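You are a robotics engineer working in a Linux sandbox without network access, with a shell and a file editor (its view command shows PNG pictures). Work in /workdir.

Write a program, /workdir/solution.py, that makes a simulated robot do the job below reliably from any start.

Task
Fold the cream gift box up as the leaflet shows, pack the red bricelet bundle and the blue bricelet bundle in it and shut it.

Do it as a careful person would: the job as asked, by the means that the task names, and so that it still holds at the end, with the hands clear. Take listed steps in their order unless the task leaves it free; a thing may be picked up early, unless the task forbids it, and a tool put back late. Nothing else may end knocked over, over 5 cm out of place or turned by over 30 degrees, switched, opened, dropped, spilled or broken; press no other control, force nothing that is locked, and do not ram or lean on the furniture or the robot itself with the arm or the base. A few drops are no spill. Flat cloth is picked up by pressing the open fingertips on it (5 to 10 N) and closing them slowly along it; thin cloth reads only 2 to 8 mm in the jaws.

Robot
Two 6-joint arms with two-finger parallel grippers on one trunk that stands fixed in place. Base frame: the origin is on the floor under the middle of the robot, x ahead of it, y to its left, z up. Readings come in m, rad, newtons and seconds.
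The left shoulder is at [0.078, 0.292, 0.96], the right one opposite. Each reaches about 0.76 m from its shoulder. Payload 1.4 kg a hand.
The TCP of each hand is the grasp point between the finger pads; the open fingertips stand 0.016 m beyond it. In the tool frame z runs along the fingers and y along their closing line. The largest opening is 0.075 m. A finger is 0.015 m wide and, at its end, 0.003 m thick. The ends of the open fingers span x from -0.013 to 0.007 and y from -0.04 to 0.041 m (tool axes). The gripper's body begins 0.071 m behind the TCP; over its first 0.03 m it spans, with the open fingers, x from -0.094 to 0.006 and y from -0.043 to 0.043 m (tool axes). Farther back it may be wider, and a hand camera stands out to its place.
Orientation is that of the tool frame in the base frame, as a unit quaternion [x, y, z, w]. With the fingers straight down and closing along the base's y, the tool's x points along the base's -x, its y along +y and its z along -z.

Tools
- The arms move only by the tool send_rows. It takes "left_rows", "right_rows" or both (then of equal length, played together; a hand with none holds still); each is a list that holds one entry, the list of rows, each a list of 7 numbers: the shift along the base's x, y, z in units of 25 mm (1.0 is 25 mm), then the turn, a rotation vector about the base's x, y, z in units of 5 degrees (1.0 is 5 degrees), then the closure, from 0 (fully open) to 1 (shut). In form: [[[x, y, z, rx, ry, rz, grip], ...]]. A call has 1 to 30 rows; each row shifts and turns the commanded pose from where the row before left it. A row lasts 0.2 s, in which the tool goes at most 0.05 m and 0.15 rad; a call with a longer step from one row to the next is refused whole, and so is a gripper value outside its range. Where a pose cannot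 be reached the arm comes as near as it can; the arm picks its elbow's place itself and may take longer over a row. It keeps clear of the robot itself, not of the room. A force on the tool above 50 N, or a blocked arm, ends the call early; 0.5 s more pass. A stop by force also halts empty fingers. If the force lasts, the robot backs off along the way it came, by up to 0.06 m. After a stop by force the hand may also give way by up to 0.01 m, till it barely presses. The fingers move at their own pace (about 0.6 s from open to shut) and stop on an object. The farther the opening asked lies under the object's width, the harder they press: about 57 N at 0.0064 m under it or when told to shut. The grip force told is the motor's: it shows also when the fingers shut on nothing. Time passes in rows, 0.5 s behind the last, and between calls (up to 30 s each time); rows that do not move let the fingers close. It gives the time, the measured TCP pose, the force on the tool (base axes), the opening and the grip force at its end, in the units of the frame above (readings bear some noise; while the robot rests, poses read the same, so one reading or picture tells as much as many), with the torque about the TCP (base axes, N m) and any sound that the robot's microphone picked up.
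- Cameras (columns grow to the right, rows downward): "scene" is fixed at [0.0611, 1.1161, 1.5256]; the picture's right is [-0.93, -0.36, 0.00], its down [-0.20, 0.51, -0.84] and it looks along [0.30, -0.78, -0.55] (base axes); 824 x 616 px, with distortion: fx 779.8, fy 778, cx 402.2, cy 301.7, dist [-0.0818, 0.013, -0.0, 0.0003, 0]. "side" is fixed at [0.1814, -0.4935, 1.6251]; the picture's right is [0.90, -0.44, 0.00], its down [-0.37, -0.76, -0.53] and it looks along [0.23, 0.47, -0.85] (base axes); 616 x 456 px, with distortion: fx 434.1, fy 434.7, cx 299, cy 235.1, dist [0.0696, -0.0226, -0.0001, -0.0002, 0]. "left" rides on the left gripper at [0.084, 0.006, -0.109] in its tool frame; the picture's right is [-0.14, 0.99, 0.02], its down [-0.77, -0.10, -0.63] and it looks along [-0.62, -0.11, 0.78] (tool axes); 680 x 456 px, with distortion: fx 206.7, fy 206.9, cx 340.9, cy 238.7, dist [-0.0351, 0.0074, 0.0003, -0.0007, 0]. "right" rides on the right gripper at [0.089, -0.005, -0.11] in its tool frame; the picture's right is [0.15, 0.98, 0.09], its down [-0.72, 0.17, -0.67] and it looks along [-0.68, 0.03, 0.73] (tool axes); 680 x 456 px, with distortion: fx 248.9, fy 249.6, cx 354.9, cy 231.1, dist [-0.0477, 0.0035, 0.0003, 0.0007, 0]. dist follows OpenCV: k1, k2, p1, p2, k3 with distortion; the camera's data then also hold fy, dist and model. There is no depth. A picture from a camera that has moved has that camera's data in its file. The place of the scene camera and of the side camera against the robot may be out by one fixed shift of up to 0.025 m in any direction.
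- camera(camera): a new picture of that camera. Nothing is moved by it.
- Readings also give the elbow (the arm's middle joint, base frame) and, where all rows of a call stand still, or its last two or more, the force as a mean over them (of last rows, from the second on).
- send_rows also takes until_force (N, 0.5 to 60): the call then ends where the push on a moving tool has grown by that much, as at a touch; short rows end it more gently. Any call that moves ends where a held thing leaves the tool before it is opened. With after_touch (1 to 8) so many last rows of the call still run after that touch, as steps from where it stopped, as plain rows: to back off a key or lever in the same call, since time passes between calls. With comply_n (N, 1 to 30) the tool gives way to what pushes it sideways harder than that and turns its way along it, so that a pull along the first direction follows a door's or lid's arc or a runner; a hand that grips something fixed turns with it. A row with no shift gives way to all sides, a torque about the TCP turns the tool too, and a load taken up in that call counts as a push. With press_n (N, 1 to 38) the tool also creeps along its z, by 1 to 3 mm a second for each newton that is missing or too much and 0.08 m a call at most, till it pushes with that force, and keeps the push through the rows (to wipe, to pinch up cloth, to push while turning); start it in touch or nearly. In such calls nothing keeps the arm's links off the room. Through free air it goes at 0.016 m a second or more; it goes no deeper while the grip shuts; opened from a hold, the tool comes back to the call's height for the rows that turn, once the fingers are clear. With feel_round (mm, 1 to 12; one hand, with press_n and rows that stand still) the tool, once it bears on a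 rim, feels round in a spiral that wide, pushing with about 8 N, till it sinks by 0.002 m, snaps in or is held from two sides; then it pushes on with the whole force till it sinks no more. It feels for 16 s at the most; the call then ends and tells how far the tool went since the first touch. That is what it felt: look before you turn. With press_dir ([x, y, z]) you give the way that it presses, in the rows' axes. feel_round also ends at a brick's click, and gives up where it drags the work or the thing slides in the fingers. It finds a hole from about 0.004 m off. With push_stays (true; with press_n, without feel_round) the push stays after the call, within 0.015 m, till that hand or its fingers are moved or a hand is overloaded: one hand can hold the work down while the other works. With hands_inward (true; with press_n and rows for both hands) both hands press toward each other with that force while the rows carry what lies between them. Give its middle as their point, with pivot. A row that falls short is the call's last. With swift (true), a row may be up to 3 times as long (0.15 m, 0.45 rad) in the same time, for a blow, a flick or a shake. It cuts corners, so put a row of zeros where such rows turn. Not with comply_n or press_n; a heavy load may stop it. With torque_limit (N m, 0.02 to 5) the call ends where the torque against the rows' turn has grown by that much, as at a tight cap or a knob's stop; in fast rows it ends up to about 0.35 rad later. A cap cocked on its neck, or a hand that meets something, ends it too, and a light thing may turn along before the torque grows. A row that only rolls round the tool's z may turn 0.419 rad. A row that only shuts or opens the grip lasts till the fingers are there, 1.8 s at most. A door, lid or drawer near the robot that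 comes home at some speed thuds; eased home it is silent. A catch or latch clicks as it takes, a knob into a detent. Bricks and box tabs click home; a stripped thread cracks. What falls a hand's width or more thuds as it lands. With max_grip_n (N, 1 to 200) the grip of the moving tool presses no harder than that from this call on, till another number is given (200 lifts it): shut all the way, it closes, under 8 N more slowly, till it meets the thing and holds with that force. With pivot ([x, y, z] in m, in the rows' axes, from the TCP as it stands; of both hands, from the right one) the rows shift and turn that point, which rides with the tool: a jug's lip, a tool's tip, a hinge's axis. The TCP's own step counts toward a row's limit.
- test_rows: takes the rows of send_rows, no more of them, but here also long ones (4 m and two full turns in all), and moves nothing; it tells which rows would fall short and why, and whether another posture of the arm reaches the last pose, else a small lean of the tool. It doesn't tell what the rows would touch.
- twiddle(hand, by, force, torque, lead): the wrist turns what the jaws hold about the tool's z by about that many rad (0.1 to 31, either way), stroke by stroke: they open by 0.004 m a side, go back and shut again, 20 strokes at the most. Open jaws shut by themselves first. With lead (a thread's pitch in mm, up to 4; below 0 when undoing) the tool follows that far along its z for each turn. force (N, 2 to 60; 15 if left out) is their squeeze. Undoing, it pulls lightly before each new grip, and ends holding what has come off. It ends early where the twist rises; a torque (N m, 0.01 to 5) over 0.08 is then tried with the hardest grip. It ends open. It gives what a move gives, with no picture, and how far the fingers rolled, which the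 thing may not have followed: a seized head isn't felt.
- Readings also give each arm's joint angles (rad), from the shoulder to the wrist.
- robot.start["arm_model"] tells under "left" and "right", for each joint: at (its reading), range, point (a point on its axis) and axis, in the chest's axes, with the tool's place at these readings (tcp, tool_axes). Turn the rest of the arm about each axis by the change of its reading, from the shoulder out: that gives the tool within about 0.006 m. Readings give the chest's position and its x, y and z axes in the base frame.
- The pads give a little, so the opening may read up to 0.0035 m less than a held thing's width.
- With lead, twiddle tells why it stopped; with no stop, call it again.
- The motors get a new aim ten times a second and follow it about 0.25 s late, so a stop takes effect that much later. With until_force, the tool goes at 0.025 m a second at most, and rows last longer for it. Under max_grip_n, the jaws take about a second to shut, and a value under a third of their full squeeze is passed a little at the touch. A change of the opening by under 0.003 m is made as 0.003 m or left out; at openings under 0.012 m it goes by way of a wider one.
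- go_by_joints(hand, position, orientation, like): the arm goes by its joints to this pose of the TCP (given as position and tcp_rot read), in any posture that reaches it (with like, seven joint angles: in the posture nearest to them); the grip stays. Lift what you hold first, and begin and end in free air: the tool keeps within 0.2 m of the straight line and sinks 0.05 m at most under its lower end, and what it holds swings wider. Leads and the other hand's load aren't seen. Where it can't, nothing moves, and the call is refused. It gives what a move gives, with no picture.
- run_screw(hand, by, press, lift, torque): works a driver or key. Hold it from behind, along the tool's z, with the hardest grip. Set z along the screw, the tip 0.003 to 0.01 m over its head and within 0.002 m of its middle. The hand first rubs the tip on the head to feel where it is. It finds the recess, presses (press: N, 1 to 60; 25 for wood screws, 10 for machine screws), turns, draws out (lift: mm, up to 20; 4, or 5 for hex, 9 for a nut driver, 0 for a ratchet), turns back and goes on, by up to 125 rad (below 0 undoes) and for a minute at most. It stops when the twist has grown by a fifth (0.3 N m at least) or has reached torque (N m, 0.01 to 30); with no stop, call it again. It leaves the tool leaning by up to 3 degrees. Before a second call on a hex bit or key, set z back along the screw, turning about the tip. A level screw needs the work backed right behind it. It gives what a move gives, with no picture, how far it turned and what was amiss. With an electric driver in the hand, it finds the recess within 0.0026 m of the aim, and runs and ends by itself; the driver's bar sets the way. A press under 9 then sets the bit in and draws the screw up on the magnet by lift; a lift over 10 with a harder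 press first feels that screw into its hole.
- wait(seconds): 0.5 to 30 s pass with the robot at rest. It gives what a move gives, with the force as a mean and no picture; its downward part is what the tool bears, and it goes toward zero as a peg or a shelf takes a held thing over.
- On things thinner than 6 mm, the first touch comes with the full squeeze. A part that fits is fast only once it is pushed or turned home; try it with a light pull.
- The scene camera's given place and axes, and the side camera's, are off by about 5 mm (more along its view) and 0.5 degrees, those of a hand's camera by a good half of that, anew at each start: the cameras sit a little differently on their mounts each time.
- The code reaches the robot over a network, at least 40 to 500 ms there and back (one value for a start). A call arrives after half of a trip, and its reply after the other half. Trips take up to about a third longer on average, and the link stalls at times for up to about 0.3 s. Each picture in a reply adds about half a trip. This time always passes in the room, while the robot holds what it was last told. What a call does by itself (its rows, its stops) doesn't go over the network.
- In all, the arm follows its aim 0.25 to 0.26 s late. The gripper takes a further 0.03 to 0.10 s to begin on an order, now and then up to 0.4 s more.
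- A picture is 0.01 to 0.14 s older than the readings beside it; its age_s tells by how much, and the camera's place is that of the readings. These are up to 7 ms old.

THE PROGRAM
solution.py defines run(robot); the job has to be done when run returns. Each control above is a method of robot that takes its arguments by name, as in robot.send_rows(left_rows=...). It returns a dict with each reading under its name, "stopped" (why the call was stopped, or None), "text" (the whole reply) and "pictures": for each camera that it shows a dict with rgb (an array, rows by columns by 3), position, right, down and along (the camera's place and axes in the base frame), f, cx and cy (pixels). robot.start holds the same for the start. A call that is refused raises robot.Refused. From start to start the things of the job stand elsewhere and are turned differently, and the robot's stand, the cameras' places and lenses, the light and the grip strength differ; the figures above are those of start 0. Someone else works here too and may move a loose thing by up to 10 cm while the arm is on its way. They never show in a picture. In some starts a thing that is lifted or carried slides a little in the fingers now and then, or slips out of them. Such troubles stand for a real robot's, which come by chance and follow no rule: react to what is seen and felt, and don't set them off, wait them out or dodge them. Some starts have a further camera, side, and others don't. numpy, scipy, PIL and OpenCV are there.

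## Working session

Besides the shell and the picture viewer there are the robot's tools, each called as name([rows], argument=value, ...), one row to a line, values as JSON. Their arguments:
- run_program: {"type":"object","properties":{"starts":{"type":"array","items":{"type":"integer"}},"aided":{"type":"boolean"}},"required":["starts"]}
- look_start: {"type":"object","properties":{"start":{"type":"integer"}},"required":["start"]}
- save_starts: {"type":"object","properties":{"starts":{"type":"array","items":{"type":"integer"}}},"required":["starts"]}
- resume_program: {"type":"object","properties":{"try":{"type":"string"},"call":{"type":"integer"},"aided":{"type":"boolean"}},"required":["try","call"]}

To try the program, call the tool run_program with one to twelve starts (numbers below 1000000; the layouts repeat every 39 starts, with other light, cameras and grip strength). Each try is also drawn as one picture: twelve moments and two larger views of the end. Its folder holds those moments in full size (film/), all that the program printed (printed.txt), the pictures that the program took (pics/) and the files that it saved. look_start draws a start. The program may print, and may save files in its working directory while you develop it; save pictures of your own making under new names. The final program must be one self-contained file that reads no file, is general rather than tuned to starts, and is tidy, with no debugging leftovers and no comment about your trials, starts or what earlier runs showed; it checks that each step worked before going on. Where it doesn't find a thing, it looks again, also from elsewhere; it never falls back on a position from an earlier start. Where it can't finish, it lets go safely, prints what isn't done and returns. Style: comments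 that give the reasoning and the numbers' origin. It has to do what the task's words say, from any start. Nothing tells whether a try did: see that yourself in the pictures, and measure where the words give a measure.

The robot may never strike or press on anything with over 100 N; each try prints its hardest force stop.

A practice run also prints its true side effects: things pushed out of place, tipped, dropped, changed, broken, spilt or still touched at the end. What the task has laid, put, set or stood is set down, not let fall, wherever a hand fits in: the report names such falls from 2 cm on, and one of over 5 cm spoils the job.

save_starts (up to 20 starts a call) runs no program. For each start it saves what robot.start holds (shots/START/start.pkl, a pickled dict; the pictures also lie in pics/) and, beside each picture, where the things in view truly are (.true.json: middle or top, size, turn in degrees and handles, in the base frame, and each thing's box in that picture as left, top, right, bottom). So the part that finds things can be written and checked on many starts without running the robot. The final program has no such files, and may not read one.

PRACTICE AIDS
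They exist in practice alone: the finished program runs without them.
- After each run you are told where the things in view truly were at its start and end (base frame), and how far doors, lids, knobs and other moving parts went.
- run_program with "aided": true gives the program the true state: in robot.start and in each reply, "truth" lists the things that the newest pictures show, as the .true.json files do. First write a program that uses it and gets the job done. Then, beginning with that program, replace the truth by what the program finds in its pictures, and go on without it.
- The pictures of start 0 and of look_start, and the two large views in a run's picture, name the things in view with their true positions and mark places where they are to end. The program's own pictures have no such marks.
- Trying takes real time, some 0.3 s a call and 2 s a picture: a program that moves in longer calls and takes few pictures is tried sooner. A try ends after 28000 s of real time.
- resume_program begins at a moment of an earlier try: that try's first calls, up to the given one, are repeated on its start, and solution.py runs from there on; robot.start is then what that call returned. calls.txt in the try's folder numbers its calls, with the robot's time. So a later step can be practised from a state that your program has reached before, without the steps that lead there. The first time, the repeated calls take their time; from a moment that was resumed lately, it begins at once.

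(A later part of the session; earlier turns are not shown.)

```bash
cd /workdir && cat src/a_head.py src/b_arm.py
```

```text
"""Fold the cream gift box, pack the two bricelet bundles in it and shut it."""
import re
from contextlib import suppress
from functools import partial
from itertools import product
from typing import NamedTuple

import cv2
import numpy as np
from scipy.spatial.transform import Rotation

AHEAD, LEFT, UP = np.eye(3)
NONE = np.zeros(3)


class Setback(Exception):
    """A step did not go as meant; it may be tried again after a new look."""


# --------------------------------------------------------------------------------------
# Geometry. Lengths are in metres, forces in newtons, angles in degrees unless noted.
# --------------------------------------------------------------------------------------

def sin(degrees):
    return np.sin(np.radians(degrees))


def cos(degrees):
    return np.cos(np.radians(degrees))


def norm(vectors):
    return np.linalg.norm(vectors, axis=-1)


def unit(vectors):
    return vectors / np.maximum(norm(vectors), 1e-12)[..., None]


def dot(a, b):
    return np.sum(a * b, axis=-1)


def level(vector):
    return vector * (1 - UP)


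def heading(vector):
    return np.degrees(np.arctan2(vector[1], vector[0]))


def wrapped(degrees, period=360):
    return (degrees + period / 2) % period - period / 2


def from_rotvec(radians):
    return Rotation.from_rotvec(radians).as_matrix()


def to_rotvec(matrix):
    return Rotation.from_matrix(matrix).as_rotvec()


def yawed(degrees):
    return from_rotvec(np.multiply.outer(np.radians(degrees), UP))


def tipped(lean):
    """The turn that leans the vertical along `lean`, by that vector's length in degrees."""
    return from_rotvec(np.radians(np.cross(UP, lean)))


def stance(camera, lean=NONE):
    """Tool axes with the fingers down, the camera on the side `camera`, the wrist leaning."""
    x = unit(level(camera))
    return tipped(lean) @ np.column_stack([x, np.cross(x, UP), -UP])


def span(first, last, step):
    """Even steps from first to last, both included, of at most `step`."""
    return np.linspace(first, last, int(np.ceil(abs(last - first) / step)) + 1)


def fit(residuals, guess, spread, noise, start=None, rounds=3):
    """Robust least squares, held to `guess` within `spread`; gives values and covariance."""
    values = np.array(guess if start is None else start, float)
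    spread = np.asarray(spread, float)
    for _ in range(rounds):
        misses = residuals(values)
        slopes = np.array([(residuals(values + nudge) - misses) / nudge.sum()
                           for nudge in np.diag(spread * 1e-3)])
        weighted = slopes / (noise**2 + misses**2 / 4)
        covariance = np.linalg.inv(weighted @ slopes.T + np.diag(spread**-2))
        values = values - covariance @ (weighted @ misses + (values - guess) / spread**2)
    return values, covariance


# --------------------------------------------------------------------------------------
# The arms
# --------------------------------------------------------------------------------------

# Sizes, joint ranges (rad) and the crook of the forearm (rad) are those of the arm model.
SHOULDER = np.array([0.06, 0.3, 0.96])
SHOULDER_PLATE = np.array([[-0.08, -0.45, 0.81], [0.18, 0.45, 0.91]])  # corners, 15 mm to spare
SHOULDER_LINK, UPPER_ARM, FOREARM, WRIST_LINK = 0.02, 0.264, 0.2522, 0.074
CROOK = 0.24
WRIST_TO_TCP = np.array([0.044, 0.0, 0.166])
CAMERA_ON_TOOL = np.array([0.09, 0.0, -0.115])
BODY_ON_TOOL = np.array([-0.04, 0.0, -0.08])
FINGERTIP = 0.016
WIDE = 0.075
GENTLE_STRIDE = 0.012  # a row this long changes a push by about 2 N
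# 0.02 rad inside the stops; the elbow stays 0.18 rad short of straight, where it is singular.
JOINT_MIN = np.array([-2.56, -1.515, CROOK + 0.18, -1.515, 0.055, -2.04])
JOINT_MAX = np.array([3.0, 2.04, 3.03, 1.515, 3.085, 2.04])
# Room that a pose should leave to these stops (rad), for pushes and for the arm's errors.
JOINT_ROOM = np.array([0.2, 0.2, 0.6, 0.3, 0.3, 0.25])
# Each joint is a spring (N m/rad) that trails its aim by its friction (rad), and its
# weight holds it a little to one side (rad). So a push is had by aiming beyond the place.
JOINT_SPRING = np.array([80.0, 80.0, 80.0, 10.0, 10.0, 10.0])
JOINT_FRICTION = np.array([0.005, 0.014, 0.012, 0.007, 0.007, 0.006])
JOINT_SAG = np.array([-0.001, 0.0, -0.007, 0.006, 0.0, -0.003])


class Arm:
    """Kinematics of one arm; `side` is +1 for the left one and -1 for the right one."""

    def __init__(self, side):
        self.shoulder = SHOULDER * [1, side, 1]
        self.sense = np.array([-side, 1, 1, 1, -side, -side])

    def joints(self, tcp, axes):
        """Joint angles (rad), elbow up, for one pose or a stack of poses."""
        x, z = axes[..., 0], axes[..., 2]
        wrist = tcp - axes @ WRIST_TO_TCP - self.shoulder
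        out = unit(level(wrist))
        pitch = np.arctan2(dot(z, out), z[..., 2]) % (2 * np.pi)
        far = norm(level(wrist)) - SHOULDER_LINK - WRIST_LINK * np.sin(pitch)
        high = wrist[..., 2] - WRIST_LINK * np.cos(pitch)
        cosine = (far**2 + high**2 - UPPER_ARM**2 - FOREARM**2) / (2 * UPPER_ARM * FOREARM)
        bend = np.arccos(np.clip(cosine, -1, 1))
        lift = np.arctan2(far, high) - np.arctan2(
            FOREARM * np.sin(bend), UPPER_ARM + FOREARM * np.cos(bend))
        unrolled = out * np.cos(pitch)[..., None] - UP * np.sin(pitch)[..., None]
        sense = self.sense[0]
        return np.stack([
            sense * np.arctan2(wrist[..., 1], wrist[..., 0]),
            lift,
            bend + CROOK,
            pitch - lift - bend - CROOK,
            np.pi / 2 - sense * np.arcsin(dot(z, np.cross(UP, out))),
            sense * np.arctan2(dot(np.cross(unrolled, x), z), dot(unrolled, x))], axis=-1)

    def chain(self, joints):
        """A point on each joint's axis, and the axis."""
        out = from_rotvec(UP * joints[0] * self.sense[0]) @ AHEAD
        across = np.cross(UP, out)
        pitch = joints[1:4].sum()
        upper, fore, wrist, unrolled = (
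            out * np.sin(angle) + UP * np.cos(angle)
            for angle in (joints[1], joints[1] + joints[2] - CROOK, pitch, pitch + np.pi / 2))
        along = wrist * np.sin(joints[4]) + across * np.cos(joints[4]) * self.sense[4]
        points = np.cumsum([self.shoulder, SHOULDER_LINK * out, UPPER_ARM * upper,
                            FOREARM * fore, WRIST_LINK * wrist, NONE], axis=0)
        return points, np.array([UP, across, across, across, unrolled, along]) * self.sense[:, None]

    def pose(self, joints):
        points, axes = self.chain(joints)
        z = axes[5] * self.sense[5]
        x = from_rotvec(axes[5] * joints[5]) @ axes[4] * self.sense[4]
        tool = np.column_stack([x, np.cross(z, x), z])
        return points[5] + tool @ WRIST_TO_TCP, tool

    def jacobian(self, joints, point):
        points, axes = self.chain(joints)
        return np.vstack([np.cross(axes, point - points).T, axes.T])


class To(NamedTuple):
    """A waypoint of a hand. What is left out stays as it is; To(rows=n) is a pause."""
    tip: np.ndarray = None      # place of the leading fingertip
    axes: np.ndarray = None     # tool axes
    jaws: float = None          # opening
    push: np.ndarray = None     # force that the tip is to exert
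    twist: float = None         # torque about the vertical, N m
    rows: int = 0               # rows of 0.2 s to take; 0 leaves it to the speed
    over: float = None          # go up to this height, across, and down, instead of straight
    finger: np.ndarray = None   # from now on the tip on this side leads; NONE: the middle


class Pose(NamedTuple):
    """What a hand is told, as the robot reckons it."""
    tcp: np.ndarray
    axes: np.ndarray
    jaws: float


class Hand:
    """One hand, steered by the true place of a fingertip and the force it is to exert."""

    def __init__(self, rig, name, side):
        self.rig, self.name, self.arm = rig, name, Arm(side)
        self.outward = LEFT * side
        self.flaws = np.zeros(12)   # errors of the joints' zeros, of the arm's place and turn
        self.mount = np.zeros(6)    # shift and turn of the camera on its bracket
        self.finger = 0             # the leading tip: -1 or +1 along the tool's y, 0 between
        self.jaws = self.opening
        self.sent = self.take_stock()  # the pose that the robot aims at

    def take_stock(self):
        """Mean the hand to be where it is, without any push. Gives that pose."""
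        self.tcp, self.axes = self.corrected(*self.reading())
        self.push, self.twist = NONE, 0.0
        self.joints, self.trailing = self.arm.joints(*self.reading()), np.zeros(6)
        return Pose(*self.reading(), self.jaws)

    def reading(self):
        reply = self.rig.reply
        return (np.array(reply[self.name + "_position"], float),
                Rotation.from_quat(reply[self.name + "_tcp_rot"]).as_matrix())

    def error(self, tcp, axes):
        error = self.arm.jacobian(self.arm.joints(tcp, axes), tcp) @ self.flaws[:6] + self.flaws[6:]
        return error[:3], from_rotvec(error[3:])

    def corrected(self, tcp, axes):
        shift, turn = self.error(tcp, axes)
        return tcp + shift, turn @ axes

    def uncorrected(self, tcp, axes):
        guess = tcp, axes
        for _ in range(2):
            shift, turn = self.error(*guess)
            guess = tcp - shift, turn.T @ axes
        return guess

    def lead(self, jaws):
        """The leading fingertip in the tool frame."""
        return np.array([0.0, self.finger * jaws / 2, FINGERTIP])

    @property
    def tip(self):
        """Where the leading fingertip has got to."""
        tcp, axes = self.corrected(*self.reading())
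        return tcp + axes @ self.lead(self.jaws)

    @property
    def aim(self):
        """Where the leading fingertip was last sent."""
        return self.tcp + self.axes @ self.lead(self.jaws)

    @property
    def opening(self):
        return self.rig.reply[self.name + "_gripper_width"]

    def command(self, tip, axes, jaws, push, twist):
        """The pose to ask of the robot so that the tip comes to this place with this push."""
        lead = self.lead(jaws)
        self.tcp, self.axes, self.jaws = tip - axes @ lead, axes, jaws
        self.push, self.twist = push, twist
        tcp, axes = self.uncorrected(self.tcp, axes)
        tip = tcp + axes @ lead
        # High up or far out, wrist or elbow near their stops: lean toward the shoulder instead.
        for _ in range(40):
            joints = self.arm.joints(tip - axes @ lead, axes)
            excess = max(joints[3] - JOINT_MAX[3] + 0.025, JOINT_MIN[2] + 0.08 - joints[2])
            if excess < 0.002:
                break
            axes = from_rotvec(-self.arm.chain(joints)[1][1] * min(0.4 * excess, 0.03)) @ axes
        # Friction changes sides within 0.012 rad of a joint's turning back.
        self.trailing = np.clip(self.trailing + (joints - self.joints) / 0.006, -1, 1)
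        self.joints = joints
        torques = self.arm.jacobian(joints, tip).T @ np.r_[push, UP * twist]
        aims = joints + JOINT_FRICTION * self.trailing + JOINT_SAG + torques / JOINT_SPRING
        return Pose(*self.arm.pose(np.clip(aims, JOINT_MIN, JOINT_MAX)), jaws)

    def track(self, way, speed):
        """The pose for each row along these waypoints."""
        poses = []
        for point in way:
            if point.finger is not None:
                axes = self.axes if point.axes is None else point.axes
                self.finger = np.sign(axes[:, 1] @ point.finger)
            if point.over is not None:
                poses += self.track(self.detour(point), speed)
                continue
            start = To(self.aim, self.axes, self.jaws, self.push, self.twist)
            goal = To(*(old if new is None else new for old, new in zip(start, point)))
            shift, turn = goal.tip - start.tip, to_rotvec(goal.axes @ start.axes.T)
            # A push grows by 2 N a row at most, so that the soft arm does not overshoot.
            rows = point.rows or int(np.ceil(max(
                1, norm(shift) / (0.2 * speed), norm(turn) / min(0.12, 2 * speed),
                norm(goal.push - start.push) / 2)))
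            for part in np.arange(1, rows + 1) / rows:
                blend = [old + (new - old) * part for old, new in zip(start[2:5], goal[2:5])]
                poses.append(self.command(start.tip + shift * part, from_rotvec(turn * part) @ start.axes, *blend))
        return poses

    def detour(self, goal):
        here = level(self.aim) + UP * max(goal.over, self.aim[2])
        there = level(goal.tip) + UP * max(goal.over, goal.tip[2])
        way = [To(here, push=NONE, twist=0.0)]
        # The shorter way round may lead through the wrist's stop: go by the middle of its range.
        if abs(self.arm.joints(there, goal.axes)[5] - self.joints[5]) > 2.2:
            middle = (here + there) / 2
            way.append(To(middle, stance(self.arm.shoulder - middle)))
        return way + [To(there, goal.axes, goal.jaws), To(goal.tip)]

    def move(self, *way, **options):
        self.rig.move({self: way}, **options)

    def strain(self, tips, axes):
        """For a stack of poses: 0 where the arm has room to spare, over 1 where it has none."""
        tcp = tips - axes[..., 2] * FINGERTIP
        middle = np.unravel_index(norm(level(tcp) - AHEAD * 0.35 - self.outward * 0.15).argmin(),
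                                  tcp.shape[:-1])
        axes = np.broadcast_to(axes, tcp.shape + (3,))
        shift, turn = self.error(tcp[middle], axes[middle])
        tcp, axes = tcp - shift, turn.T @ axes
        joints = self.arm.joints(tcp, axes)
        room = np.minimum(joints - JOINT_MIN, JOINT_MAX - joints)
        wrist, body, camera = (tcp + axes @ part for part in (-WRIST_TO_TCP, BODY_ON_TOOL, CAMERA_ON_TOOL))
        nearest = np.minimum(body[..., 0] - 0.055, camera[..., 0] - 0.02)
        cramped = np.maximum(0, 1 - (nearest - SHOULDER_PLATE[1, 0]) / 0.04)
        # Once the elbow is straight, only the wrist's distance tells how far out of reach it is.
        stretched = np.maximum(0, norm(level(wrist - self.arm.shoulder)) - 0.5) * (room[..., 2] < 0) / 0.03
        return np.sum(np.maximum(0, 1 - room / JOINT_ROOM)**2, axis=-1) + cramped**2 + stretched

    def balls(self):
        """Centres and radii of balls that cover the arm, to tell what it hides in a picture."""
        tcp, axes = self.corrected(*self.reading())
        links = self.arm.chain(self.arm.joints(tcp, axes))[0]
        half = self.opening / 2
        rods = [([0, s * (half + 0.002), 0.012], [-0.012, s * (half + 0.013), -0.05], 0.007, 0.02)
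                for s in (-1, 1)]                                               # fingers
        rods += [([-0.04, -0.03, -0.08], [-0.04, 0.03, -0.08], 0.042, 0.042),   # their slide
                 ([-0.044, 0, -0.09], [-0.044, 0, -0.2], 0.05, 0.05),           # motor and wrist
                 ([0, 0, -0.12], CAMERA_ON_TOOL, 0.014, 0.024)]                 # camera
        rods = [(tcp + axes @ a, tcp + axes @ b, *radii) for a, b, *radii in rods]
        rods += [(a, b, 0.06, 0.06) for a, b in zip(links[1:4], links[2:5])]
        return np.vstack([np.linspace(np.r_[a, ra], np.r_[b, rb], 8) for a, b, ra, rb in rods])


class Rig:
    """Both hands and the link to the robot."""

    def __init__(self, robot):
        self.robot, self.reply = robot, robot.start
        self.hands = [Hand(self, "left", 1), Hand(self, "right", -1)]
        self.fixed_cameras = {}  # true place and axes of those that have been gauged
        self.clicks = 0
        self.in_step = True      # whether the robot aims exactly where the hands think it does

    def move(self, ways, speed=0.1, **options):
        """Lead one hand or both, together, along their waypoints."""
        tracks = {hand: hand.track(way, speed) for hand, way in ways.items()}
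        self.play([{hand: track[min(row, len(track) - 1)] for hand, track in tracks.items()}
                   for row in range(max(map(len, tracks.values())))], **options)

    def deploy(self, goals):
        """Send each hand to a waypoint; the one that goes farther outward first, to make room."""
        for hand in sorted(goals, key=lambda hand: (hand.aim - goals[hand].tip) @ hand.outward):
            hand.move(goals[hand], speed=0.18)

    def play(self, goals, stride=0.048, patience=2, **options):
        """Send rows through these poses. A row is at most `stride` long, and three times that in rad."""
        while goals:
            rows, passed = {hand: [] for hand in goals[0]}, []
            while goals and len(passed) < 30:
                steps = {hand: (pose.tcp - hand.sent.tcp, to_rotvec(pose.axes @ hand.sent.axes.T))
                         for hand, pose in goals[0].items()}
                part = stride / max(stride, *(max(norm(shift), norm(turn) / 3) for shift, turn in steps.values()))
                for hand, (shift, turn) in steps.items():
                    hand.sent = Pose(hand.sent.tcp + part * shift, from_rotvec(part * turn) @ hand.sent.axes,
                                     goals[0][hand].jaws)
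                    rows[hand].append(np.r_[part * shift / 0.025, part * np.degrees(turn) / 5,
                                            np.clip(1 - hand.sent.jaws / WIDE, 0, 1)].tolist())
                passed.append({hand: hand.sent for hand in steps})
                goals = goals[1:] if part == 1 else goals
            before = {hand: hand.reading() for hand in self.hands}
            self.reply = self.robot.send_rows(**{hand.name + "_rows": [own] for hand, own in rows.items()}, **options)
            self.clicks += str(self.reply.get("heard")).count("click")
            trouble = self.reply["stopped"] or "".join(re.findall(r".*short by.*", self.reply["text"]))
            if not trouble:
                continue
            row = min(map(int, re.findall(r"row (\d+)", trouble)), default=len(passed))
            meant = {hand: passed[row - 1].get(hand, hand.sent) for hand in self.hands}
            self.in_step = False
            for hand in self.hands:
                # A stop puts both aims where the hands then are, and a hand that pressed springs back.
                stopped_at = before[hand] if norm(hand.push) > 17 else hand.reading()
                hand.sent = Pose(*stopped_at, hand.jaws) if self.reply["stopped"] else meant[hand]
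            # The robot may take a push that is meant for a blocked arm, and card that gives
            # way between the jaws for a dropped load. Then the move goes on.
            if not (patience and re.search("blocked|left the tool", trouble)
                    and any(norm(hand.push) > 3 for hand in rows)):
                raise Setback(trouble)
            patience -= 1
            NOTE("fix", "resume")
            self.play([meant], GENTLE_STRIDE, patience)
            goals = passed[row:] + goals

    def relax(self):
        """Take off all pushes where the tips have got to."""
        self.play([{hand: hand.take_stock() for hand in self.hands}], GENTLE_STRIDE)

    def free_hands(self, height):
        """Let go and rise. The jaws open fully first, since springy card would cling to them."""
        for _ in range(3):
            with suppress(Setback, self.robot.Refused):
                self.relax()
                self.move({hand: [To(jaws=WIDE if hand.opening > 0.001 else 0.0, rows=5, finger=NONE), To(rows=3),
                                  To(level(hand.tcp) + UP * max(height, hand.aim[2]), rows=12)]
                           for hand in self.hands}, max_grip_n=200)
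                return self.regain_step()

    def regain_step(self):
        """In free air: make sure of the robot's aims again. A move by joints sets them anew."""
        for hand in self.hands:
            if not self.in_step or norm(hand.tip - hand.aim) > 0.008:
                NOTE("fix", "step", norm(hand.tip - hand.aim) * 1000)
                tcp, axes = hand.reading()
                self.reply = self.robot.go_by_joints(
                    hand=hand.name, position=(tcp + hand.outward * 0.02).tolist(),
                    orientation=Rotation.from_matrix(axes).as_quat().tolist(),
                    like=self.reply[hand.name + "_joint angles"])
                hand.sent = hand.take_stock()
        self.in_step = True
```

```bash
cd /workdir && cat src/e_table.py src/f_bench.py; cat dev/wrap.py dev/x2.py; cat mk.sh; cat tmp/sum.py tmp/lv2.py
```

```text
# --------------------------------------------------------------------------------------
# The table and the bundles
# --------------------------------------------------------------------------------------

BUNDLE_LENGTH, BUNDLE_WIDTH, BUNDLE_HEIGHT = 0.116, 0.049, 0.025
GRIP_HEIGHT = 0.004  # of the fingertips over the bundle's underside
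GRIP_FORCE = 5.0     # soft food is dented from about 7 N


class Bundle(NamedTuple):
    centre: np.ndarray  # under its middle, on what it lies on
    along: np.ndarray

    def spine(self):
        """Points on its middle line; no part of it is more than 0.035 m from them."""
        return self.centre[..., None, :] + self.along[..., None, :] * np.c_[[-0.035, 0, 0.035]]


def clearance_map(blocked):
    """For each map cell, the distance to the nearest blocked one."""
    return cv2.distanceTransform((~blocked).astype(np.uint8), cv2.DIST_L2, 5) * CELL


def covered(polygons):
    """The map cells under these polygons."""
    cells = np.zeros(MAP.shape[:2], np.uint8)
    for polygon in polygons:
        cv2.fillPoly(cells, [np.column_stack(map_cells(polygon)[::-1]).astype(np.int32)], 1)
    return cells > 0


def median_of(layers, shown):
    """Cell by cell, the median of the layers that show the cell; 0 where none does."""
    layers, shown = np.array(layers), np.array(shown)[..., None]
    ranked = np.sort(np.where(shown, layers, np.inf), axis=0)
    count = shown.sum(axis=0, keepdims=True)
    middle = sum(np.take_along_axis(ranked, rank, axis=0) for rank in ((count - 1) // 2, count // 2))
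    return np.where(count > 0, middle / 2, 0)[0].astype(np.float32)


class Table:
    """Maps of how far each place is inside the table's edges, and from what stands on it."""

    def __init__(self, views, box, bundles):
        self.height = box.centre[2]
        images, shown = zip(*(view.from_above(self.height) for view in views))
        # Only what lies at the table's height falls on the same cells in all pictures, so the
        # lines of the floor drop out of the median.
        slopes = median_of([np.dstack(slopes_of(image, own, 1.5)) for image, own in zip(images, shown)],
                           shown)
        loose = clearance_map(covered([box.to_base(box.pattern.outline)])) < 0.022
        for place in bundles:
            loose |= norm(MAP - level(place)) < 0.11
        slopes[loose] = 0
        borne = np.array([box.centre, *bundles])
        front, self.inside = self.edge(slopes, borne, span(145, 215, 1))
        slopes[self.inside < 0.025] = 0
        for end in (-90, 90):
            near = slopes * (self.inside < 0.35)[..., None]
            self.inside = np.minimum(self.inside, self.edge(near, borne, front + end + span(-1, 1, 1))[1])
        # Any other clear edge is the foot of something; keep off it and all that is behind it.
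        # Wood figure makes steps of up to 4 % a cell, the leaflet's foot of 15 % and more.
        feet = (norm(slopes) > 0.09) & (self.inside > 0.04) & (np.sum(shown, axis=0) >= 3)
        feet = cv2.morphologyEx(feet.astype(np.uint8), cv2.MORPH_OPEN, np.ones((2, 2)))
        self.free = clearance_map(np.cumsum(feet, axis=0) > 0)

    @staticmethod
    def edge(slopes, borne, headings):
        """The clearest straight edge that faces one of these headings, beyond the places borne.

        Gives its heading and each cell's distance inside it.
        """
        # It takes a 5 % step along 0.1 m to count; else the table runs on out of the map.
        best = 0.1 / CELL * 0.5, np.mean(headings), np.full(MAP.shape[:2], np.inf)
        for outward in headings:
            normal = yawed(outward) @ AHEAD
            steps = slopes[..., :3] * normal[0] + slopes[..., 3:] * normal[1]
            distance = MAP @ normal - np.max(borne @ normal)
            cells = distance > 0.03
            rank = np.rint(distance[cells] / CELL).astype(int)
            strength = norm(steps[cells])**2
            votes = np.bincount(rank, strength / (strength + 0.04**2), minlength=1)
            if votes.max() > best[0]:
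                best = votes.max(), outward, votes.argmax() * CELL - distance
        return best[1:]


def band_colour(log_rgb, colour):
    """How strongly a pixel has the colour of a bundle's band, on the log scale.

    Wood and wafers are reddish too, but have far more green than blue, which the band has not.
    """
    red, green, blue = np.moveaxis(log_rgb, -1, 0)
    return red - 1.6 * green + 0.6 * blue if colour == "red" else blue - red


def spot_bundle(views, colour, height, allowed):
    """The allowed place where the pictures show most of this band's colour."""
    total = count = 0
    for view in views:
        image, shown = view.from_above(height + BUNDLE_HEIGHT / 2)
        if np.any(shown & allowed):
            strength = band_colour(image, colour)
            strength = np.clip(strength - np.median(strength[shown & allowed]) - 0.3, 0, 1) * shown
            total, count = total + cv2.GaussianBlur(strength, (0, 0), 3), count + shown
    strength = total / np.maximum(count, 3) * allowed
    return MAP.reshape(-1, 3)[strength.argmax()] + UP * height


def see_bundle(view, colour, near):
    """The bundle with this band within 0.12 m of a place, from a close picture; or None."""
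    ticks = np.arange(-0.17, 0.17, 0.001)
    grid = near + np.stack(np.meshgrid(ticks, ticks, [0.8 * BUNDLE_HEIGHT], indexing="ij"), -1)[:, :, 0]
    pixels = view.project(grid)
    image, shown = sample(view.log, pixels), view.shows(pixels)
    strength = cv2.GaussianBlur(band_colour(image, colour), (0, 0), 1.5)
    within = shown & (norm(level(grid - near)) < 0.14)
    if not within.any():
        return None
    usual, peak = np.percentile(strength[within], [90, 99.9])
    if peak - usual < 0.2:
        return None
    # The white label parts the band: join patches less than 40 mm apart, and take the largest.
    band = within & (strength > usual + 0.55 * (peak - usual))
    labels = cv2.connectedComponents(cv2.dilate(band.astype(np.uint8), np.ones((41, 41))))[1]
    band &= labels == np.bincount(labels[band]).argmax()
    points = grid[band]
    # The grooves between the wafers give the direction.
    along_x, along_y = slopes_of(image[..., :2], shown, 1.0)
    close = norm(grid - points.mean(axis=0)) < 0.05
    twice = np.sum(((along_x + 1j * along_y)**2)[close & (norm(grid - points.mean(axis=0)) > 0.03)])
    across = yawed(np.degrees(np.angle(twice)) / 2) @ AHEAD
    along = np.cross(across, UP)
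    low, high = np.percentile(points @ np.c_[along, across], [1, 99], axis=0)
    if not (0.015 < (high - low)[0] < 0.06 and abs((high - low)[1] - BUNDLE_WIDTH) < 0.015):
        return None
    return Bundle(np.c_[along, across] @ (low + high) / 2 + UP * near[2], along)


# --------------------------------------------------------------------------------------
# Looking, and moving things about on the table
# --------------------------------------------------------------------------------------

# Poses for pictures, for the left hand and mirrored for the right one: fingertip (x, y, z),
# heading of the camera's side, lean (x, y). The first set, at the height where the hands
# begin, takes in the whole table. The second, with z over the table, spreads over the places
# and leans of the work, so that each joint's error shows.
SURVEY_POSES = [((0.33, 0.48, 0.95), 255, (0, 0)), ((0.42, 0.42, 0.95), 180, (-22, 0)),
                ((0.38, 0.14, 0.95), 180, (-20, 5)), ((0.30, 0.12, 0.95), 90, (0, 5)),
                ((0.30, 0.36, 0.95), 135, (0, 0))]
GAUGE_POSES = [((0.45, 0.28, 0.12), 100, (0, 10)), ((0.44, 0.16, 0.10), 180, (-5, 35)),
               ((0.42, 0.02, 0.10), 90, (-5, 25)), ((0.29, -0.02, 0.12), 90, (0, 15)),
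               ((0.35, -0.08, 0.10), 180, (-10, 35)), ((0.38, 0.04, 0.16), 170, (-28, 0)),
               ((0.40, 0.13, 0.14), 235, (-8, -5)), ((0.33, 0.08, 0.14), 55, (0, 0)),
               ((0.32, 0.20, 0.11), 170, (-12, 0))]
COLOURS = ("red", "blue")
TRAY, LID = 0, 1  # the hand at the tray's end of the blank, and the one at the lid's end
HIGH = 0.085      # a fingertip this far over the table passes over all walls


class Bench:
    """The robot at its table, with what it knows of the box and the bundles."""

    def __init__(self, robot):
        self.rig = Rig(robot)
        self.box = self.table = None
        self.hands = []      # the tray's and the lid's hand, in the frame of the box
        self.bundles = {}    # those that still lie on the table
        self.clarity = 0.35  # how clearly the box's edges showed when it was last found

    def stand_back(self, but=None):
        self.rig.deploy({hand: To(AHEAD * 0.3 + hand.outward * 0.42 + UP * 0.95, stance(-AHEAD), WIDE,
                                  over=0.95, finger=NONE) for hand in self.rig.hands if hand is not but})

    def tour(self, poses, height=0.0):
        """A picture of each hand's camera from each of these poses."""
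        views = []
        for hand in self.rig.hands:
            mirror = AHEAD + hand.outward + UP
            for tip, camera, lean in poses:
                axes = stance(yawed(camera) @ AHEAD * mirror, np.r_[lean, 0] * mirror)
                hand.move(To(tip * mirror + UP * height, axes, over=0), To(rows=1), speed=0.2)
                views.append(View(self.rig, hand.name))
            self.stand_back()
        return views

    def survey(self):
        """Find the blank; from its outline, its size, the table's height and the arms' errors."""
        rig = self.rig
        self.stand_back()
        fixed = [View(rig, name) for name in ("scene", "side") if name in rig.robot.start["pictures"]]
        views = self.tour(SURVEY_POSES)
        found = find_blank(fixed + views)
        if not found:
            raise Setback("the blank is not to be seen")
        pattern, centre, yaw = found
        views += self.tour(GAUGE_POSES, centre[2])
        for _ in range(2):
            sightings, pattern = sight_blank(views, pattern, centre, yaw)
            if any(sum(s.view.hand is hand for s in sightings) < 7 for hand in rig.hands):
                raise Setback("too few pictures show the blank at one place")
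            centre, yaw, scale, scatter = calibrate(rig.hands, sightings, centre, yaw)
            pattern = Pattern(*pattern.size * scale)
        if scatter > 0.005:
            raise Setback("the pictures disagree on the blank's place")
        for sighting in sight_blank(fixed, pattern, centre, yaw, resize=False)[0]:
            rig.fixed_cameras[sighting.view.name] = sighting.camera(centre, yaw)
        for view in views:
            view.place()
        self.box = Box(pattern, centre, yaw)
        self.hands = [BoxHand(hand, self.box) for hand in rig.hands[::-self.box.way]]
        places = [spot_bundle(views, colour, centre[2], self.in_reach()) for colour in COLOURS]
        self.table = Table(views, self.box, places)
        self.bundles = {colour: self.look_at_bundle(colour, place) for colour, place in zip(COLOURS, places)}
        return True

    def in_reach(self):
        return np.any([norm(level(MAP - hand.arm.shoulder)) < 0.72 for hand in self.rig.hands], axis=0)

    def nearer_hand(self, place):
        return min(self.rig.hands, key=lambda hand: norm(place - hand.arm.shoulder))

    def box_views(self, height):
        """Pictures of the box from two sides, which between them fix every panel's angle."""
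        box = self.box
        goals = {}
        # Once all is packed, the tray's hand stays outside the lid's swing.
        for own, y, camera in zip(self.hands, (-0.09 if self.bundles else -0.2, 0.2), (0.4, 4)):
            hand = own.hand
            tip = box.to_base(LEFT * y) + UP * height
            # Each hand keeps to where it has room, however the box lies.
            sideways = np.clip(tip @ hand.outward, box.to_base(LEFT * 0.055) @ hand.outward + 0.13, 0.45)
            tip = AHEAD * np.clip(tip[0], 0.33, 0.47) + hand.outward * sideways + UP * tip[2]
            axes = stance(hand.outward * camera - AHEAD, hand.outward * 8 - AHEAD * 5)
            goals[hand] = To(tip, axes, 0.0, over=tip[2], finger=NONE)
        self.rig.deploy(goals)
        self.rig.move({hand: [To(rows=1)] for hand in goals})
        self.rig.regain_step()
        return [View(self.rig, name) for name in ("left", "right", *self.rig.fixed_cameras)]

    def look(self, *creases):
        """Find the box again, and with it the angles of these creases (name: angles to try)."""
        for height in (0.14, 0.2):
            tracker = Tracker(self.box, self.box_views(height))
            clarity = tracker.follow(0.03, 8, creases)
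            # A model that has caught on the wrong edges is at most 0.7 times as clear as a true one.
            if clarity < 0.85 * self.clarity:
                clarity = tracker.follow(0.14, 40, creases)
            if clarity > 0.7 * self.clarity:
                self.clarity = max(clarity, 0.3)
                return tracker.views
        self.clarity = max(0.8 * self.clarity, 0.3)
        raise Setback("the box is not where, or not as, it should be")

    def look_at_bundle(self, colour, place):
        """The bundle as a hand sees it from above; if it is gone, it is sought on the whole table."""
        for attempt in range(3):
            if attempt:
                self.stand_back()
                place = spot_bundle(self.tour(SURVEY_POSES), colour, self.table.height,
                                    self.in_reach() & (self.table.inside > 0))
            hand = self.nearer_hand(place)
            home = level(hand.arm.shoulder - place)
            # The fingertips stay beyond the bundle, out of the camera's way to it.
            lean = unit(home) * np.interp(norm(home), [0.35, 0.62], [0, 38])
            axes = stance(yawed(25 * attempt * (-1)**attempt) @ home, lean)
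            hand.move(To(place - axes @ [0.02, 0, 0.17], axes, WIDE, over=place[2] + 0.13, finger=NONE),
                      To(rows=1), speed=0.2)
            bundle = see_bundle(View(self.rig, hand.name), colour, place)
            if bundle:
                return bundle
        raise Setback(f"the {colour} bundle is not to be seen")


import pickle, traceback, sys, os, time as _time
class Spy:
    """dev: logs every call"""
    def __init__(s,robot): s.r=robot; s.start=robot.start; s.Refused=robot.Refused; s.log=[('start',{},s.slim(robot.start))]; s.n=0; s.T={}; s.fresh=set(); s.note(robot.start)
    def slim(s,r): return {**r,'pictures':{k:{a:b for a,b in v.items() if a!='rgb'} for k,v in (r.get('pictures') or {}).items()}}
    def note(s,r):
        if r.get('truth'): s.fresh=set(); s.B=[]
        for t in r.get('truth',[]):
            if 'bundle' in t['name']: s.B.append(t); continue
            if 'cream gift box' not in t['name']: continue
            k=t['name'].replace('cream gift box','').strip() or 'box'; s.T[k]=t; s.fresh.add(k)
    def __getattr__(s,name):
        def call(**kw):
            r=getattr(s.r,name)(**kw); s.n+=1; s.log.append((name,kw,s.slim(r))); s.note(r)
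            if 'short by' in r['text']: print('   !!',[l[:6]+l[60:] for l in r['text'].split('\n') if 'short by' in l])
            if r.get('heard'): print('   HEARD',s.n,r['heard'])
            return r
        return call
def run(robot):
    global SPY
    SPY=Spy(robot)
    try: main(SPY)
    except Exception: print(traceback.format_exc(limit=-4)[-900:])
    finally: pickle.dump(SPY.log,open('log.pkl','wb'))
def snapshot(J):
    b=J.box
    return dict(hands=[{k:tuple(v) if k=='sent' else v for k,v in vars(h).items() if k not in('rig','arm')} for h in J.rig.hands],fixed=J.rig.fixed_cameras,clicks=J.rig.clicks,size=b.pattern.size,box={k:getattr(b,k) for k in('centre','yaw','way','folds')},table=vars(J.table),bundles={k:tuple(v) for k,v in J.bundles.items()},g=J.g,clarity=J.clarity)
def restore(J,d):
    for h,x in zip(J.rig.hands,d['hands']): vars(h).update(x); h.sent=Pose(*h.sent[:2],h.jaws)
    J.rig.fixed_cameras,J.rig.clicks,J.g=d['fixed'],d['clicks'],d['g']
    J.box=Box(Pattern(*d['size']),NONE,0); vars(J.box).update(d['box']); J.hands=[BoxHand(h,J.box) for h in J.rig.hands[::-J.box.way]]
    J.clarity=d.get('clarity',.35); J.table=Table.__new__(Table); vars(J.table).update(d['table']); J.bundles={k:Bundle(*v) for k,v in d['bundles'].items()}
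import copy
USE_TRUTH=False; RESUME=None; LAST=99; TRIES=4
TR=open('trace.txt','w'); SEEN={}; LOOKS=[]; J=None
_print=print
def print(*a,**k):
    _print(*a,**k)
    if 'file' not in k: _print('  >>',*a,file=TR,flush=True)
def ints(v): return ','.join(str(int(round(x))) for x in np.ravel(v))
def tname(k):
    if isinstance(k,tuple): return ('left ' if k[1]*J.box.way<0 else 'right ')+{'wall':'side','wing':'lid wing'}.get(k[0],k[0])
    return {'front':'front wall','rim':'wall top','inner':'inner wall','back':'back wall','flap':'lid flap'}.get(k,k)
def short(k): return (('n' if k[1]<0 else 'f')+{'wall':'W','wing':'G','front ear':'FE','back ear':'BE'}[k[0]]) if isinstance(k,tuple) else k
def tfolds(): return {k:SPY.T[tname(k)]['now'] for k in J.box.folds if tname(k) in SPY.T}
def mine(p): return J.g[0]+yawed(J.g[1])@(np.array(p)-J.g[2])
def tpose():
    b=SPY.T['box']; return mine([*b['centre'][:2],J.g[2][2]]),J.box.yaw+wrapped(b['yaw']+J.g[1]-J.box.yaw,180)
def NOTE(tag,*vals):
    t=f'#{SPY.n} {tag} '+' '.join(ints(v) if np.ndim(v) else v if isinstance(v,str) else f'{v:.3g}' for v in vals)
    if SPY.T and J.g:
        f={k:v for k,v in tfolds().items() if abs(v-SEEN.get(k,0))>2}; SEEN.update(f); c,y=tpose()
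        t+=' | '+' '.join(f'{short(k)}={v:.0f}' for k,v in f.items())+f" | d{ints(J.box.from_base(c)[:2]*1000)},{y-J.box.yaw:.0f}"+(f" t{SPY.T['box']['tilt']}" if SPY.T['box']['tilt'] else '')
    if tag!='look': t+=' | '+' '.join(ints(h.tip*1000) for h in J.hands)
    print(t,file=TR,flush=True)
class DevJob(Job):
    def look(s,*creases):
        b=s.box; rec=dict(n=SPY.n,centre=b.centre,yaw=b.yaw,folds=dict(b.folds),creases=creases); q=0; V=None
        try: V=Job.look(s,*creases); q=s.clarity
        except Setback:
            if not(USE_TRUTH and SPY.T): raise
        finally:
            LOOKS.append(rec); ks=dict.fromkeys(k for c in creases for k in c)
            NOTE('look',f'q{q:.2f}',[*b.centre[:2]*1000,b.yaw],*[f'{short(k)}~{b.folds[k]:.0f}' for k in ks])
            if SPY.T: rec.update(tf=tfolds(),tp=tpose())
        if USE_TRUTH and SPY.T:
            b.folds.update(tfolds()); c,y=tpose()
            if norm(c-b.centre)>.005 or abs(y-b.yaw)>2: b.centre,b.yaw=c,y
        return V
    def survey(s):
        if RESUME:
            robot=SPY; fs=[pickle.load(open(f'/workdir/runs/{RESUME}/{f}','rb')) for f in os.listdir(f'/workdir/runs/{RESUME}') if f.startswith('state')]
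            d=min(fs,key=lambda d:abs(d['time']-robot.start['time'])); SPY.n=d['n']; s.first=d['index']; SPY.T={**d['T'],**SPY.T} if SPY.T else {}
            restore(s,d); return True
        s.first=0; s.g=None; Job.survey(s); b=s.box
        if SPY.T:
            t=SPY.T['box']; v=np.subtract(SPY.T['lid']['centre'],t['centre']); s.g=(b.centre.copy(),wrapped(b.yaw-heading(v)+90,180),np.array([*t['centre'][:2],t['foot_top_z'][0]]))
            NOTE('survey',b.pattern.size*1000,np.array(t['size'][:2])*1000,*[min(([*(mine(t['centre'])-x.centre)[:2]*1000,wrapped(t['yaw']+J.g[1]-heading(x.along),180)] for t in SPY.B),key=norm) for x in s.bundles.values()])
        return True
    def do_step(s,P,i,again):
        if i<s.first: return True
        if i>=LAST or again>=TRIES: raise SystemExit(f'STOP at {i}')
        if not again:
            pickle.dump(dict(snapshot(s),time=s.rig.reply['time'],n=SPY.n,index=i,T=SPY.T),open(f'state{i}.pkl','wb'))
            print(f'== {i} {P.steps[i].name} #{SPY.n}',file=TR)
        return Job.do_step(s,P,i,again)
def main(robot):
    global J
    J=DevJob(robot); J.g=None
    try: u=J.work(); J.stand_back(); SEEN.clear(); NOTE('end'); print('UNDONE',u[0]) if u else print('ALL DONE')
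    except SystemExit as e: print(e)
    finally: pickle.dump(LOOKS,open('looks.pkl','wb'))
cat src/[a-y]_*.py dev/wrap.py dev/$1.py > solution.py && python3 tmp/lint.py
# compact summary of traces: python3 tmp/sum.py 080 [081..]
import sys,glob,re
for pat in sys.argv[1:]:
  for d in sorted(glob.glob(f'/workdir/runs/{pat}*')):
    out=[]
    for l in open(d+'/trace.txt'):
        l=l.rstrip(); p=[x.strip() for x in l.split('|')]; w=l.split()
        if l.startswith('=='): out.append(f'[{w[1]}{w[-1]}]')
        elif 'HEARD' in l: out.append('click' if 'click' in l else l.strip())
        elif '>>' in l: out.append('!!'+(l.split(': ',1)[-1] if 'short by' not in l else l[l.find('[')+2:][:5]+l[l.find('('):][:60]).replace('not yet as it should be','NY').replace('a move ended early','').strip())
        elif l[:1]!='#': pass
        elif w[1]=='survey': out.append(p[0].split(' ',2)[2])
        elif w[1]=='scoop': out.append('s'+w[3].split('.')[0])
        elif w[1]=='look':
            t=dict(x.split('=') for x in p[1].split()) if len(p)>1 else {}
            e=[f"{k}{v}"+(f"/{t[k]}" if k in t else '') for k,v in (x.split('~') for x in w if '~' in x)]
            dd=[int(x) for x in p[2].split()[0][1:].split(',')] if len(p)>2 else [0]
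            q=float(w[2][1:])
            out.append(' '.join(e+([p[2]] if max(map(abs,dd))>4 else [])+([w[2]] if q<.25 else [])) or '.')
        elif w[1] in('grip','rake','packed','slip','fix'): out.append(w[1]+(w[2] if w[2]!='|' else ''))
    t=open(d+'/printed.txt').read()
    print(d.split('/')[-1],' '.join(out),t[t.find('Traceback'):] if 'Error' in t else '')
# per-call log in the TRUE start box frame: python3 tmp/lv2.py run a b
import sys,pickle,glob
exec(open('/workdir/tmp/off.py').read())
run=sys.argv[1]; a,b=int(sys.argv[2]),int(sys.argv[3])
L=pickle.load(open(f'/workdir/runs/{run}/log.pkl','rb'))
S=sorted((pickle.load(open(f,'rb')) for f in glob.glob(f'/workdir/runs/{run}/state*.pkl')),key=lambda d:d['n']); d=S[0]
n0=d['n'] if L[0][2]['time']>1 else 0
class R: start=L[0][2]
rig=Rig(R)
for h,x in zip(rig.hands,d['hands']): vars(h).update(x)
g=d['g']; mine=lambda p:g[0]+yawed(g[1])@(np.array(p)-g[2]); way=d['box']['way']; T={}; last={}; ref=None
I=lambda v:','.join(str(int(round(x))) for x in np.ravel(v))
for i,(name,kw,r) in enumerate(L):
    n=i+n0
    for t in r.get('truth',[]):
        if 'cream gift box' in t['name']: T[t['name'][15:] or 'box']=t
    if not a<=n<=b or name=='camera': continue
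    rig.reply=r; c=mine([*T['box']['centre'][:2],g[2][2]]); y=wrapped(T['box']['yaw']+g[1],180); A=yawed(y)*[1,way,1]
    if ref is None: ref=c,y,A
    s=f"#{n} t{r['time']:.0f} box {I((c-ref[0])[:2]@ref[2][:2,:2]*1000)},{y-ref[1]:.0f}"+(f" t{T['box']['tilt']}" if T['box']['tilt'] else '')
    for h in rig.hands[::-way]:
        tcp,ax=h.corrected(*h.reading()); w=h.opening
        s+=f" |{h.name[0]} "+' '.join(I((tcp+ax@[0,f*w/2,FINGERTIP]-c)@A*1000) for f in((-1,1) if w>.012 else (0,)))+f" w{w*1000:.0f} F{I(np.array(r[h.name+'_wrist_force'])@A)}"
    f={k:t['now'] for k,t in T.items() if 'now' in t and abs(t['now']-last.get(k,0))>1.5}; last.update(f)
    print(s,'|',' '.join(f"{''.join(w[0] for w in k.split())}={v:.0f}" for k,v in f.items()),r.get('stopped') or '')
```

```bash
cd /workdir && python3 tmp/sum.py 089 | cut -c1-1500; ls runs/089_start3; sed -n 1,40p runs/089_start3/trace.txt | cut -c1-140
```

```text
089_start19 166,176,49 167,177 1,0,-1 1,-1,0 [0#72] grip48.3 . grip48.6 . . s49 nW96/94 nFE-40/-43 nBE-45/-43 [1#159] . s47 fW92/93 fFE-5/-42 fBE-40/-42 !!NY fW92 fFE-5 fBE-40 fW94/96 fFE-5/-44 fBE-45/-45 [2#235] . . . . . . . . . . . . !!the box does not slide to where it is needed fBE-45 . . . . . . . . . fixstep . . . !!the box does not slide to where it is needed fBE-45 . . . . . . . . . . . . !!the box does not slide to where it is needed fBE-45 . . . . . fixstep . . . . fixstep . . . !!the box does not slide to where it is needed !!>> STOP at 2 
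089_start24 148,184,46 148,184 4,-1,1 2,0,0 [0#72] grip48.5 . . s130 s83 s89 !!the finger slips off the panel's edge nW44/44 nFE0 nBE0 nW94/93 nFE-40/-42 nBE-45/-42 [1#164] grip48.5 . . . s48 fW92/93 fFE-40/-41 fBE-40/-41 [2#247] fBE90/91 [3#262] nBE96/93 [4#277] . nFE-6/94 !!NY nFE-3 !!the jaws closed to 0.0 mm nFE-3 !!the jaws closed to 0.0 mm nFE-3 !!the jaws closed to 0.0 mm !!>> STOP at 4 
089_start3 153,182,49 154,183 3,1,-1 1,-4,1 [0#72] grip48.6 . grip48.6 . . . . . . . . . . fixstep . !!the box does not slide to where it is needed nW0 nFE0 nBE0 grip48.6 . . . . . . . . . . . . !!the box does not slide to where it is needed nW0 nFE0 nBE0 grip48.6 fixstep . . . . . . . . . . . . !!the box does not slide to where it is needed nW0 nFE0 nBE0 grip48.6 . . . . s47 nW94/94 nFE-40/-43 nBE-45/-43 [1#571] grip48.6 . . . . . . fixstep . . . . . . !!the box does not slide to where it is needed fW0 fFE0 fBE0 . . . . . fixstep . . . . . . . !!the box does not slide to where it is needed fW0 fFE-5 fBE0 . . . . . . fixstep . . . . . . !!the box does not slide to where it is needed fixstep fW0 fFE0 fBE0 . . . . . . . . . . . . !!the box does not slide to where it is needed !!>> STOP at 1 
089_start37 167,172,47 169,173 13,-1,-4 2,1,0 [0#72] . s130 s136 s137 !!the finger slips off the panel's edge nW0 nFE0 nBE0 . s131 s134 s135 !!the finger slips off the panel's edge nW0 nFE0 nBE0 . s130 s136 s137 !!the finger slips off the panel's edge nW0 nFE0 nBE-5 . s132 s135 s134 !!the finger slips off the panel's edge !!>> STOP at 0 
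089_start4 172,173,53 173,173 0,-2,0 3,-1,0 [0#72] grip48.5 . . . s131 s67 nW90/93 nFE-40/-40 nBE-35/-40 [1#169] grip48.7 . . . s47 fW116/93 fFE-5/-41 fBE0/-41 !!NY fW116 fFE-15 fBE0 fW94/96 fFE-40/-44 fBE-40/-44 [2#275] fBE90/91 [3#290] nBE0/93 !!NY nBE0 !!the jaws closed to 0.0 mm nBE0 !!the jaws closed to 0.0 mm nBE0 !!the jaws closed to 0.0 mm !!>> STOP at 3 
089_start7 161,183,50 161,181 0,2,0 2,-1,0 [0#72] grip48.5 . . s51 nW94/93 nFE-40/-42 nBE-45/-42 [1#136] . s48 fW92/92 fFE-40/-40 fBE-45/-40 [2#185] fBE93/91 [3#199] nBE99/93 [4#213] nFE93/93 [5#227] fFE93/92 [6#241] front48/51 rim57/52 [7#265] slip14 click slip22 . [8#290] back15/8 lid-12 flap24/17 [9#307] flap60/53 [10#323] s51 nG108/100 [11#361] . s59 fG88/100 !!NY fG90 [12#414] !!left (row 7: the arm would meet the robot's body; short by 0.008 !!>> t(row 7: the arm would meet the robot's body; short by 0.008 fixstep fixstep . !!left (row 3: the arm would meet the robot's body; short by 0.004 !!>> t(row 3: the arm would meet the robot's body; short by 0.004 fixstep fixstep . !!left (row 4: the arm would meet the robot's body; short by 0.009 !!>> t(row 4: the arm would meet the robot's body; short by 0.009 fixstep fixstep . !!left (row 3: the arm would meet the robot's body; short by 0.005 !!>> t(row 3: the arm would meet the robot's body; short by 0.005 fixstep fixstep !!>> STOP at 12 
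calls.txt
film
film.png
log.pkl
looks.pkl
pics
printed.txt
solution.py
state0.pkl
state1.pkl
trace.txt
#72 survey 153,182,49 154,183 3,1,-1 1,-4,1 |  | d0,0,0 | 204,-272,172 109,423,172
== 0 the near side wall up #72
#78 grip 48.6 |  | d0,0,0 | 204,-272,172 121,420,2
#78 aside 532,316 48 |  | d0,0,0 | 204,-272,172 121,420,2
#80 above 48.6 |  | d0,0,0 | 204,-272,172 184,394,10
#81 down 48.6 |  | d0,0,0 | 204,-272,172 186,394,2
#89 look q0.35 282,-41,-9 |  | d0,-2,-0
#95 grip 48.6 |  | d0,-2,-0 | 207,-273,1 18,199,141
#95 aside 484,-428 90.3 |  | d0,-2,-0 | 207,-273,1 18,199,141
#97 above 48.6 |  | d0,-2,-0 | 262,-350,15 18,199,141
#98 down 48.6 |  | d0,-2,-0 | 261,-350,1 18,199,141
#106 look q0.35 283,-41,-9 |  | d0,-3,-0
#116 look q0.36 335,-52,-10 |  | d0,-3,0
#126 look q0.35 345,-54,-10 |  | d1,-2,-0
#136 look q0.35 350,-55,-10 |  | d0,-3,-0
#146 look q0.35 352,-56,-10 |  | d0,-3,-0
#156 look q0.35 352,-56,-10 |  | d0,-2,-0
#166 look q0.35 353,-56,-10 |  | d1,-3,-0
#176 look q0.35 354,-56,-10 |  | d0,-3,-0
#186 look q0.35 355,-56,-10 |  | d0,-3,-0
#196 look q0.35 358,-57,-10 |  | d0,-2,-0
#203 fix step 12.4 |  | d-19,-5,-0 | 4,-85,150 0,199,141
#207 look q0.35 363,-59,-10 |  | d-1,-1,-0
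  >> the near side wall up: the box does not slide to where it is needed
#215 look q0.37 362,-59,-10 nW~0 nFE~0 nBE~0 |  | d0,-1,-0
#221 grip 48.6 |  | d0,-1,-0 | 1,-91,146 100,399,1
#221 aside 532,316 47.9 |  | d0,-1,-0 | 1,-91,146 100,399,1
#223 above 48.6 |  | d0,-1,-0 | 1,-91,146 101,399,16
#224 down 48.6 |  | d0,-1,-0 | 1,-91,146 103,399,1
#232 look q0.37 362,-60,-10 |  | d0,-1,-0
#242 look q0.36 363,-59,-10 |  | d0,-2,-0
#252 look q0.36 368,-59,-10 |  | d0,-2,-0
#262 look q0.36 368,-59,-10 |  | d0,-2,-0
#272 look q0.35 368,-59,-10 |  | d0,-2,-0
#282 look q0.36 369,-59,-10 |  | d0,-2,0
#292 look q0.36 370,-59,-11 |  | d0,-2,0
#302 look q0.36 371,-59,-11 |  | d-1,-2,0
#312 look q0.36 373,-59,-11 |  | d-1,-2,0
#322 look q0.36 372,-60,-11 |  | d0,-1,-0
#332 look q0.37 373,-59,-11 |  | d0,-2,-0
```

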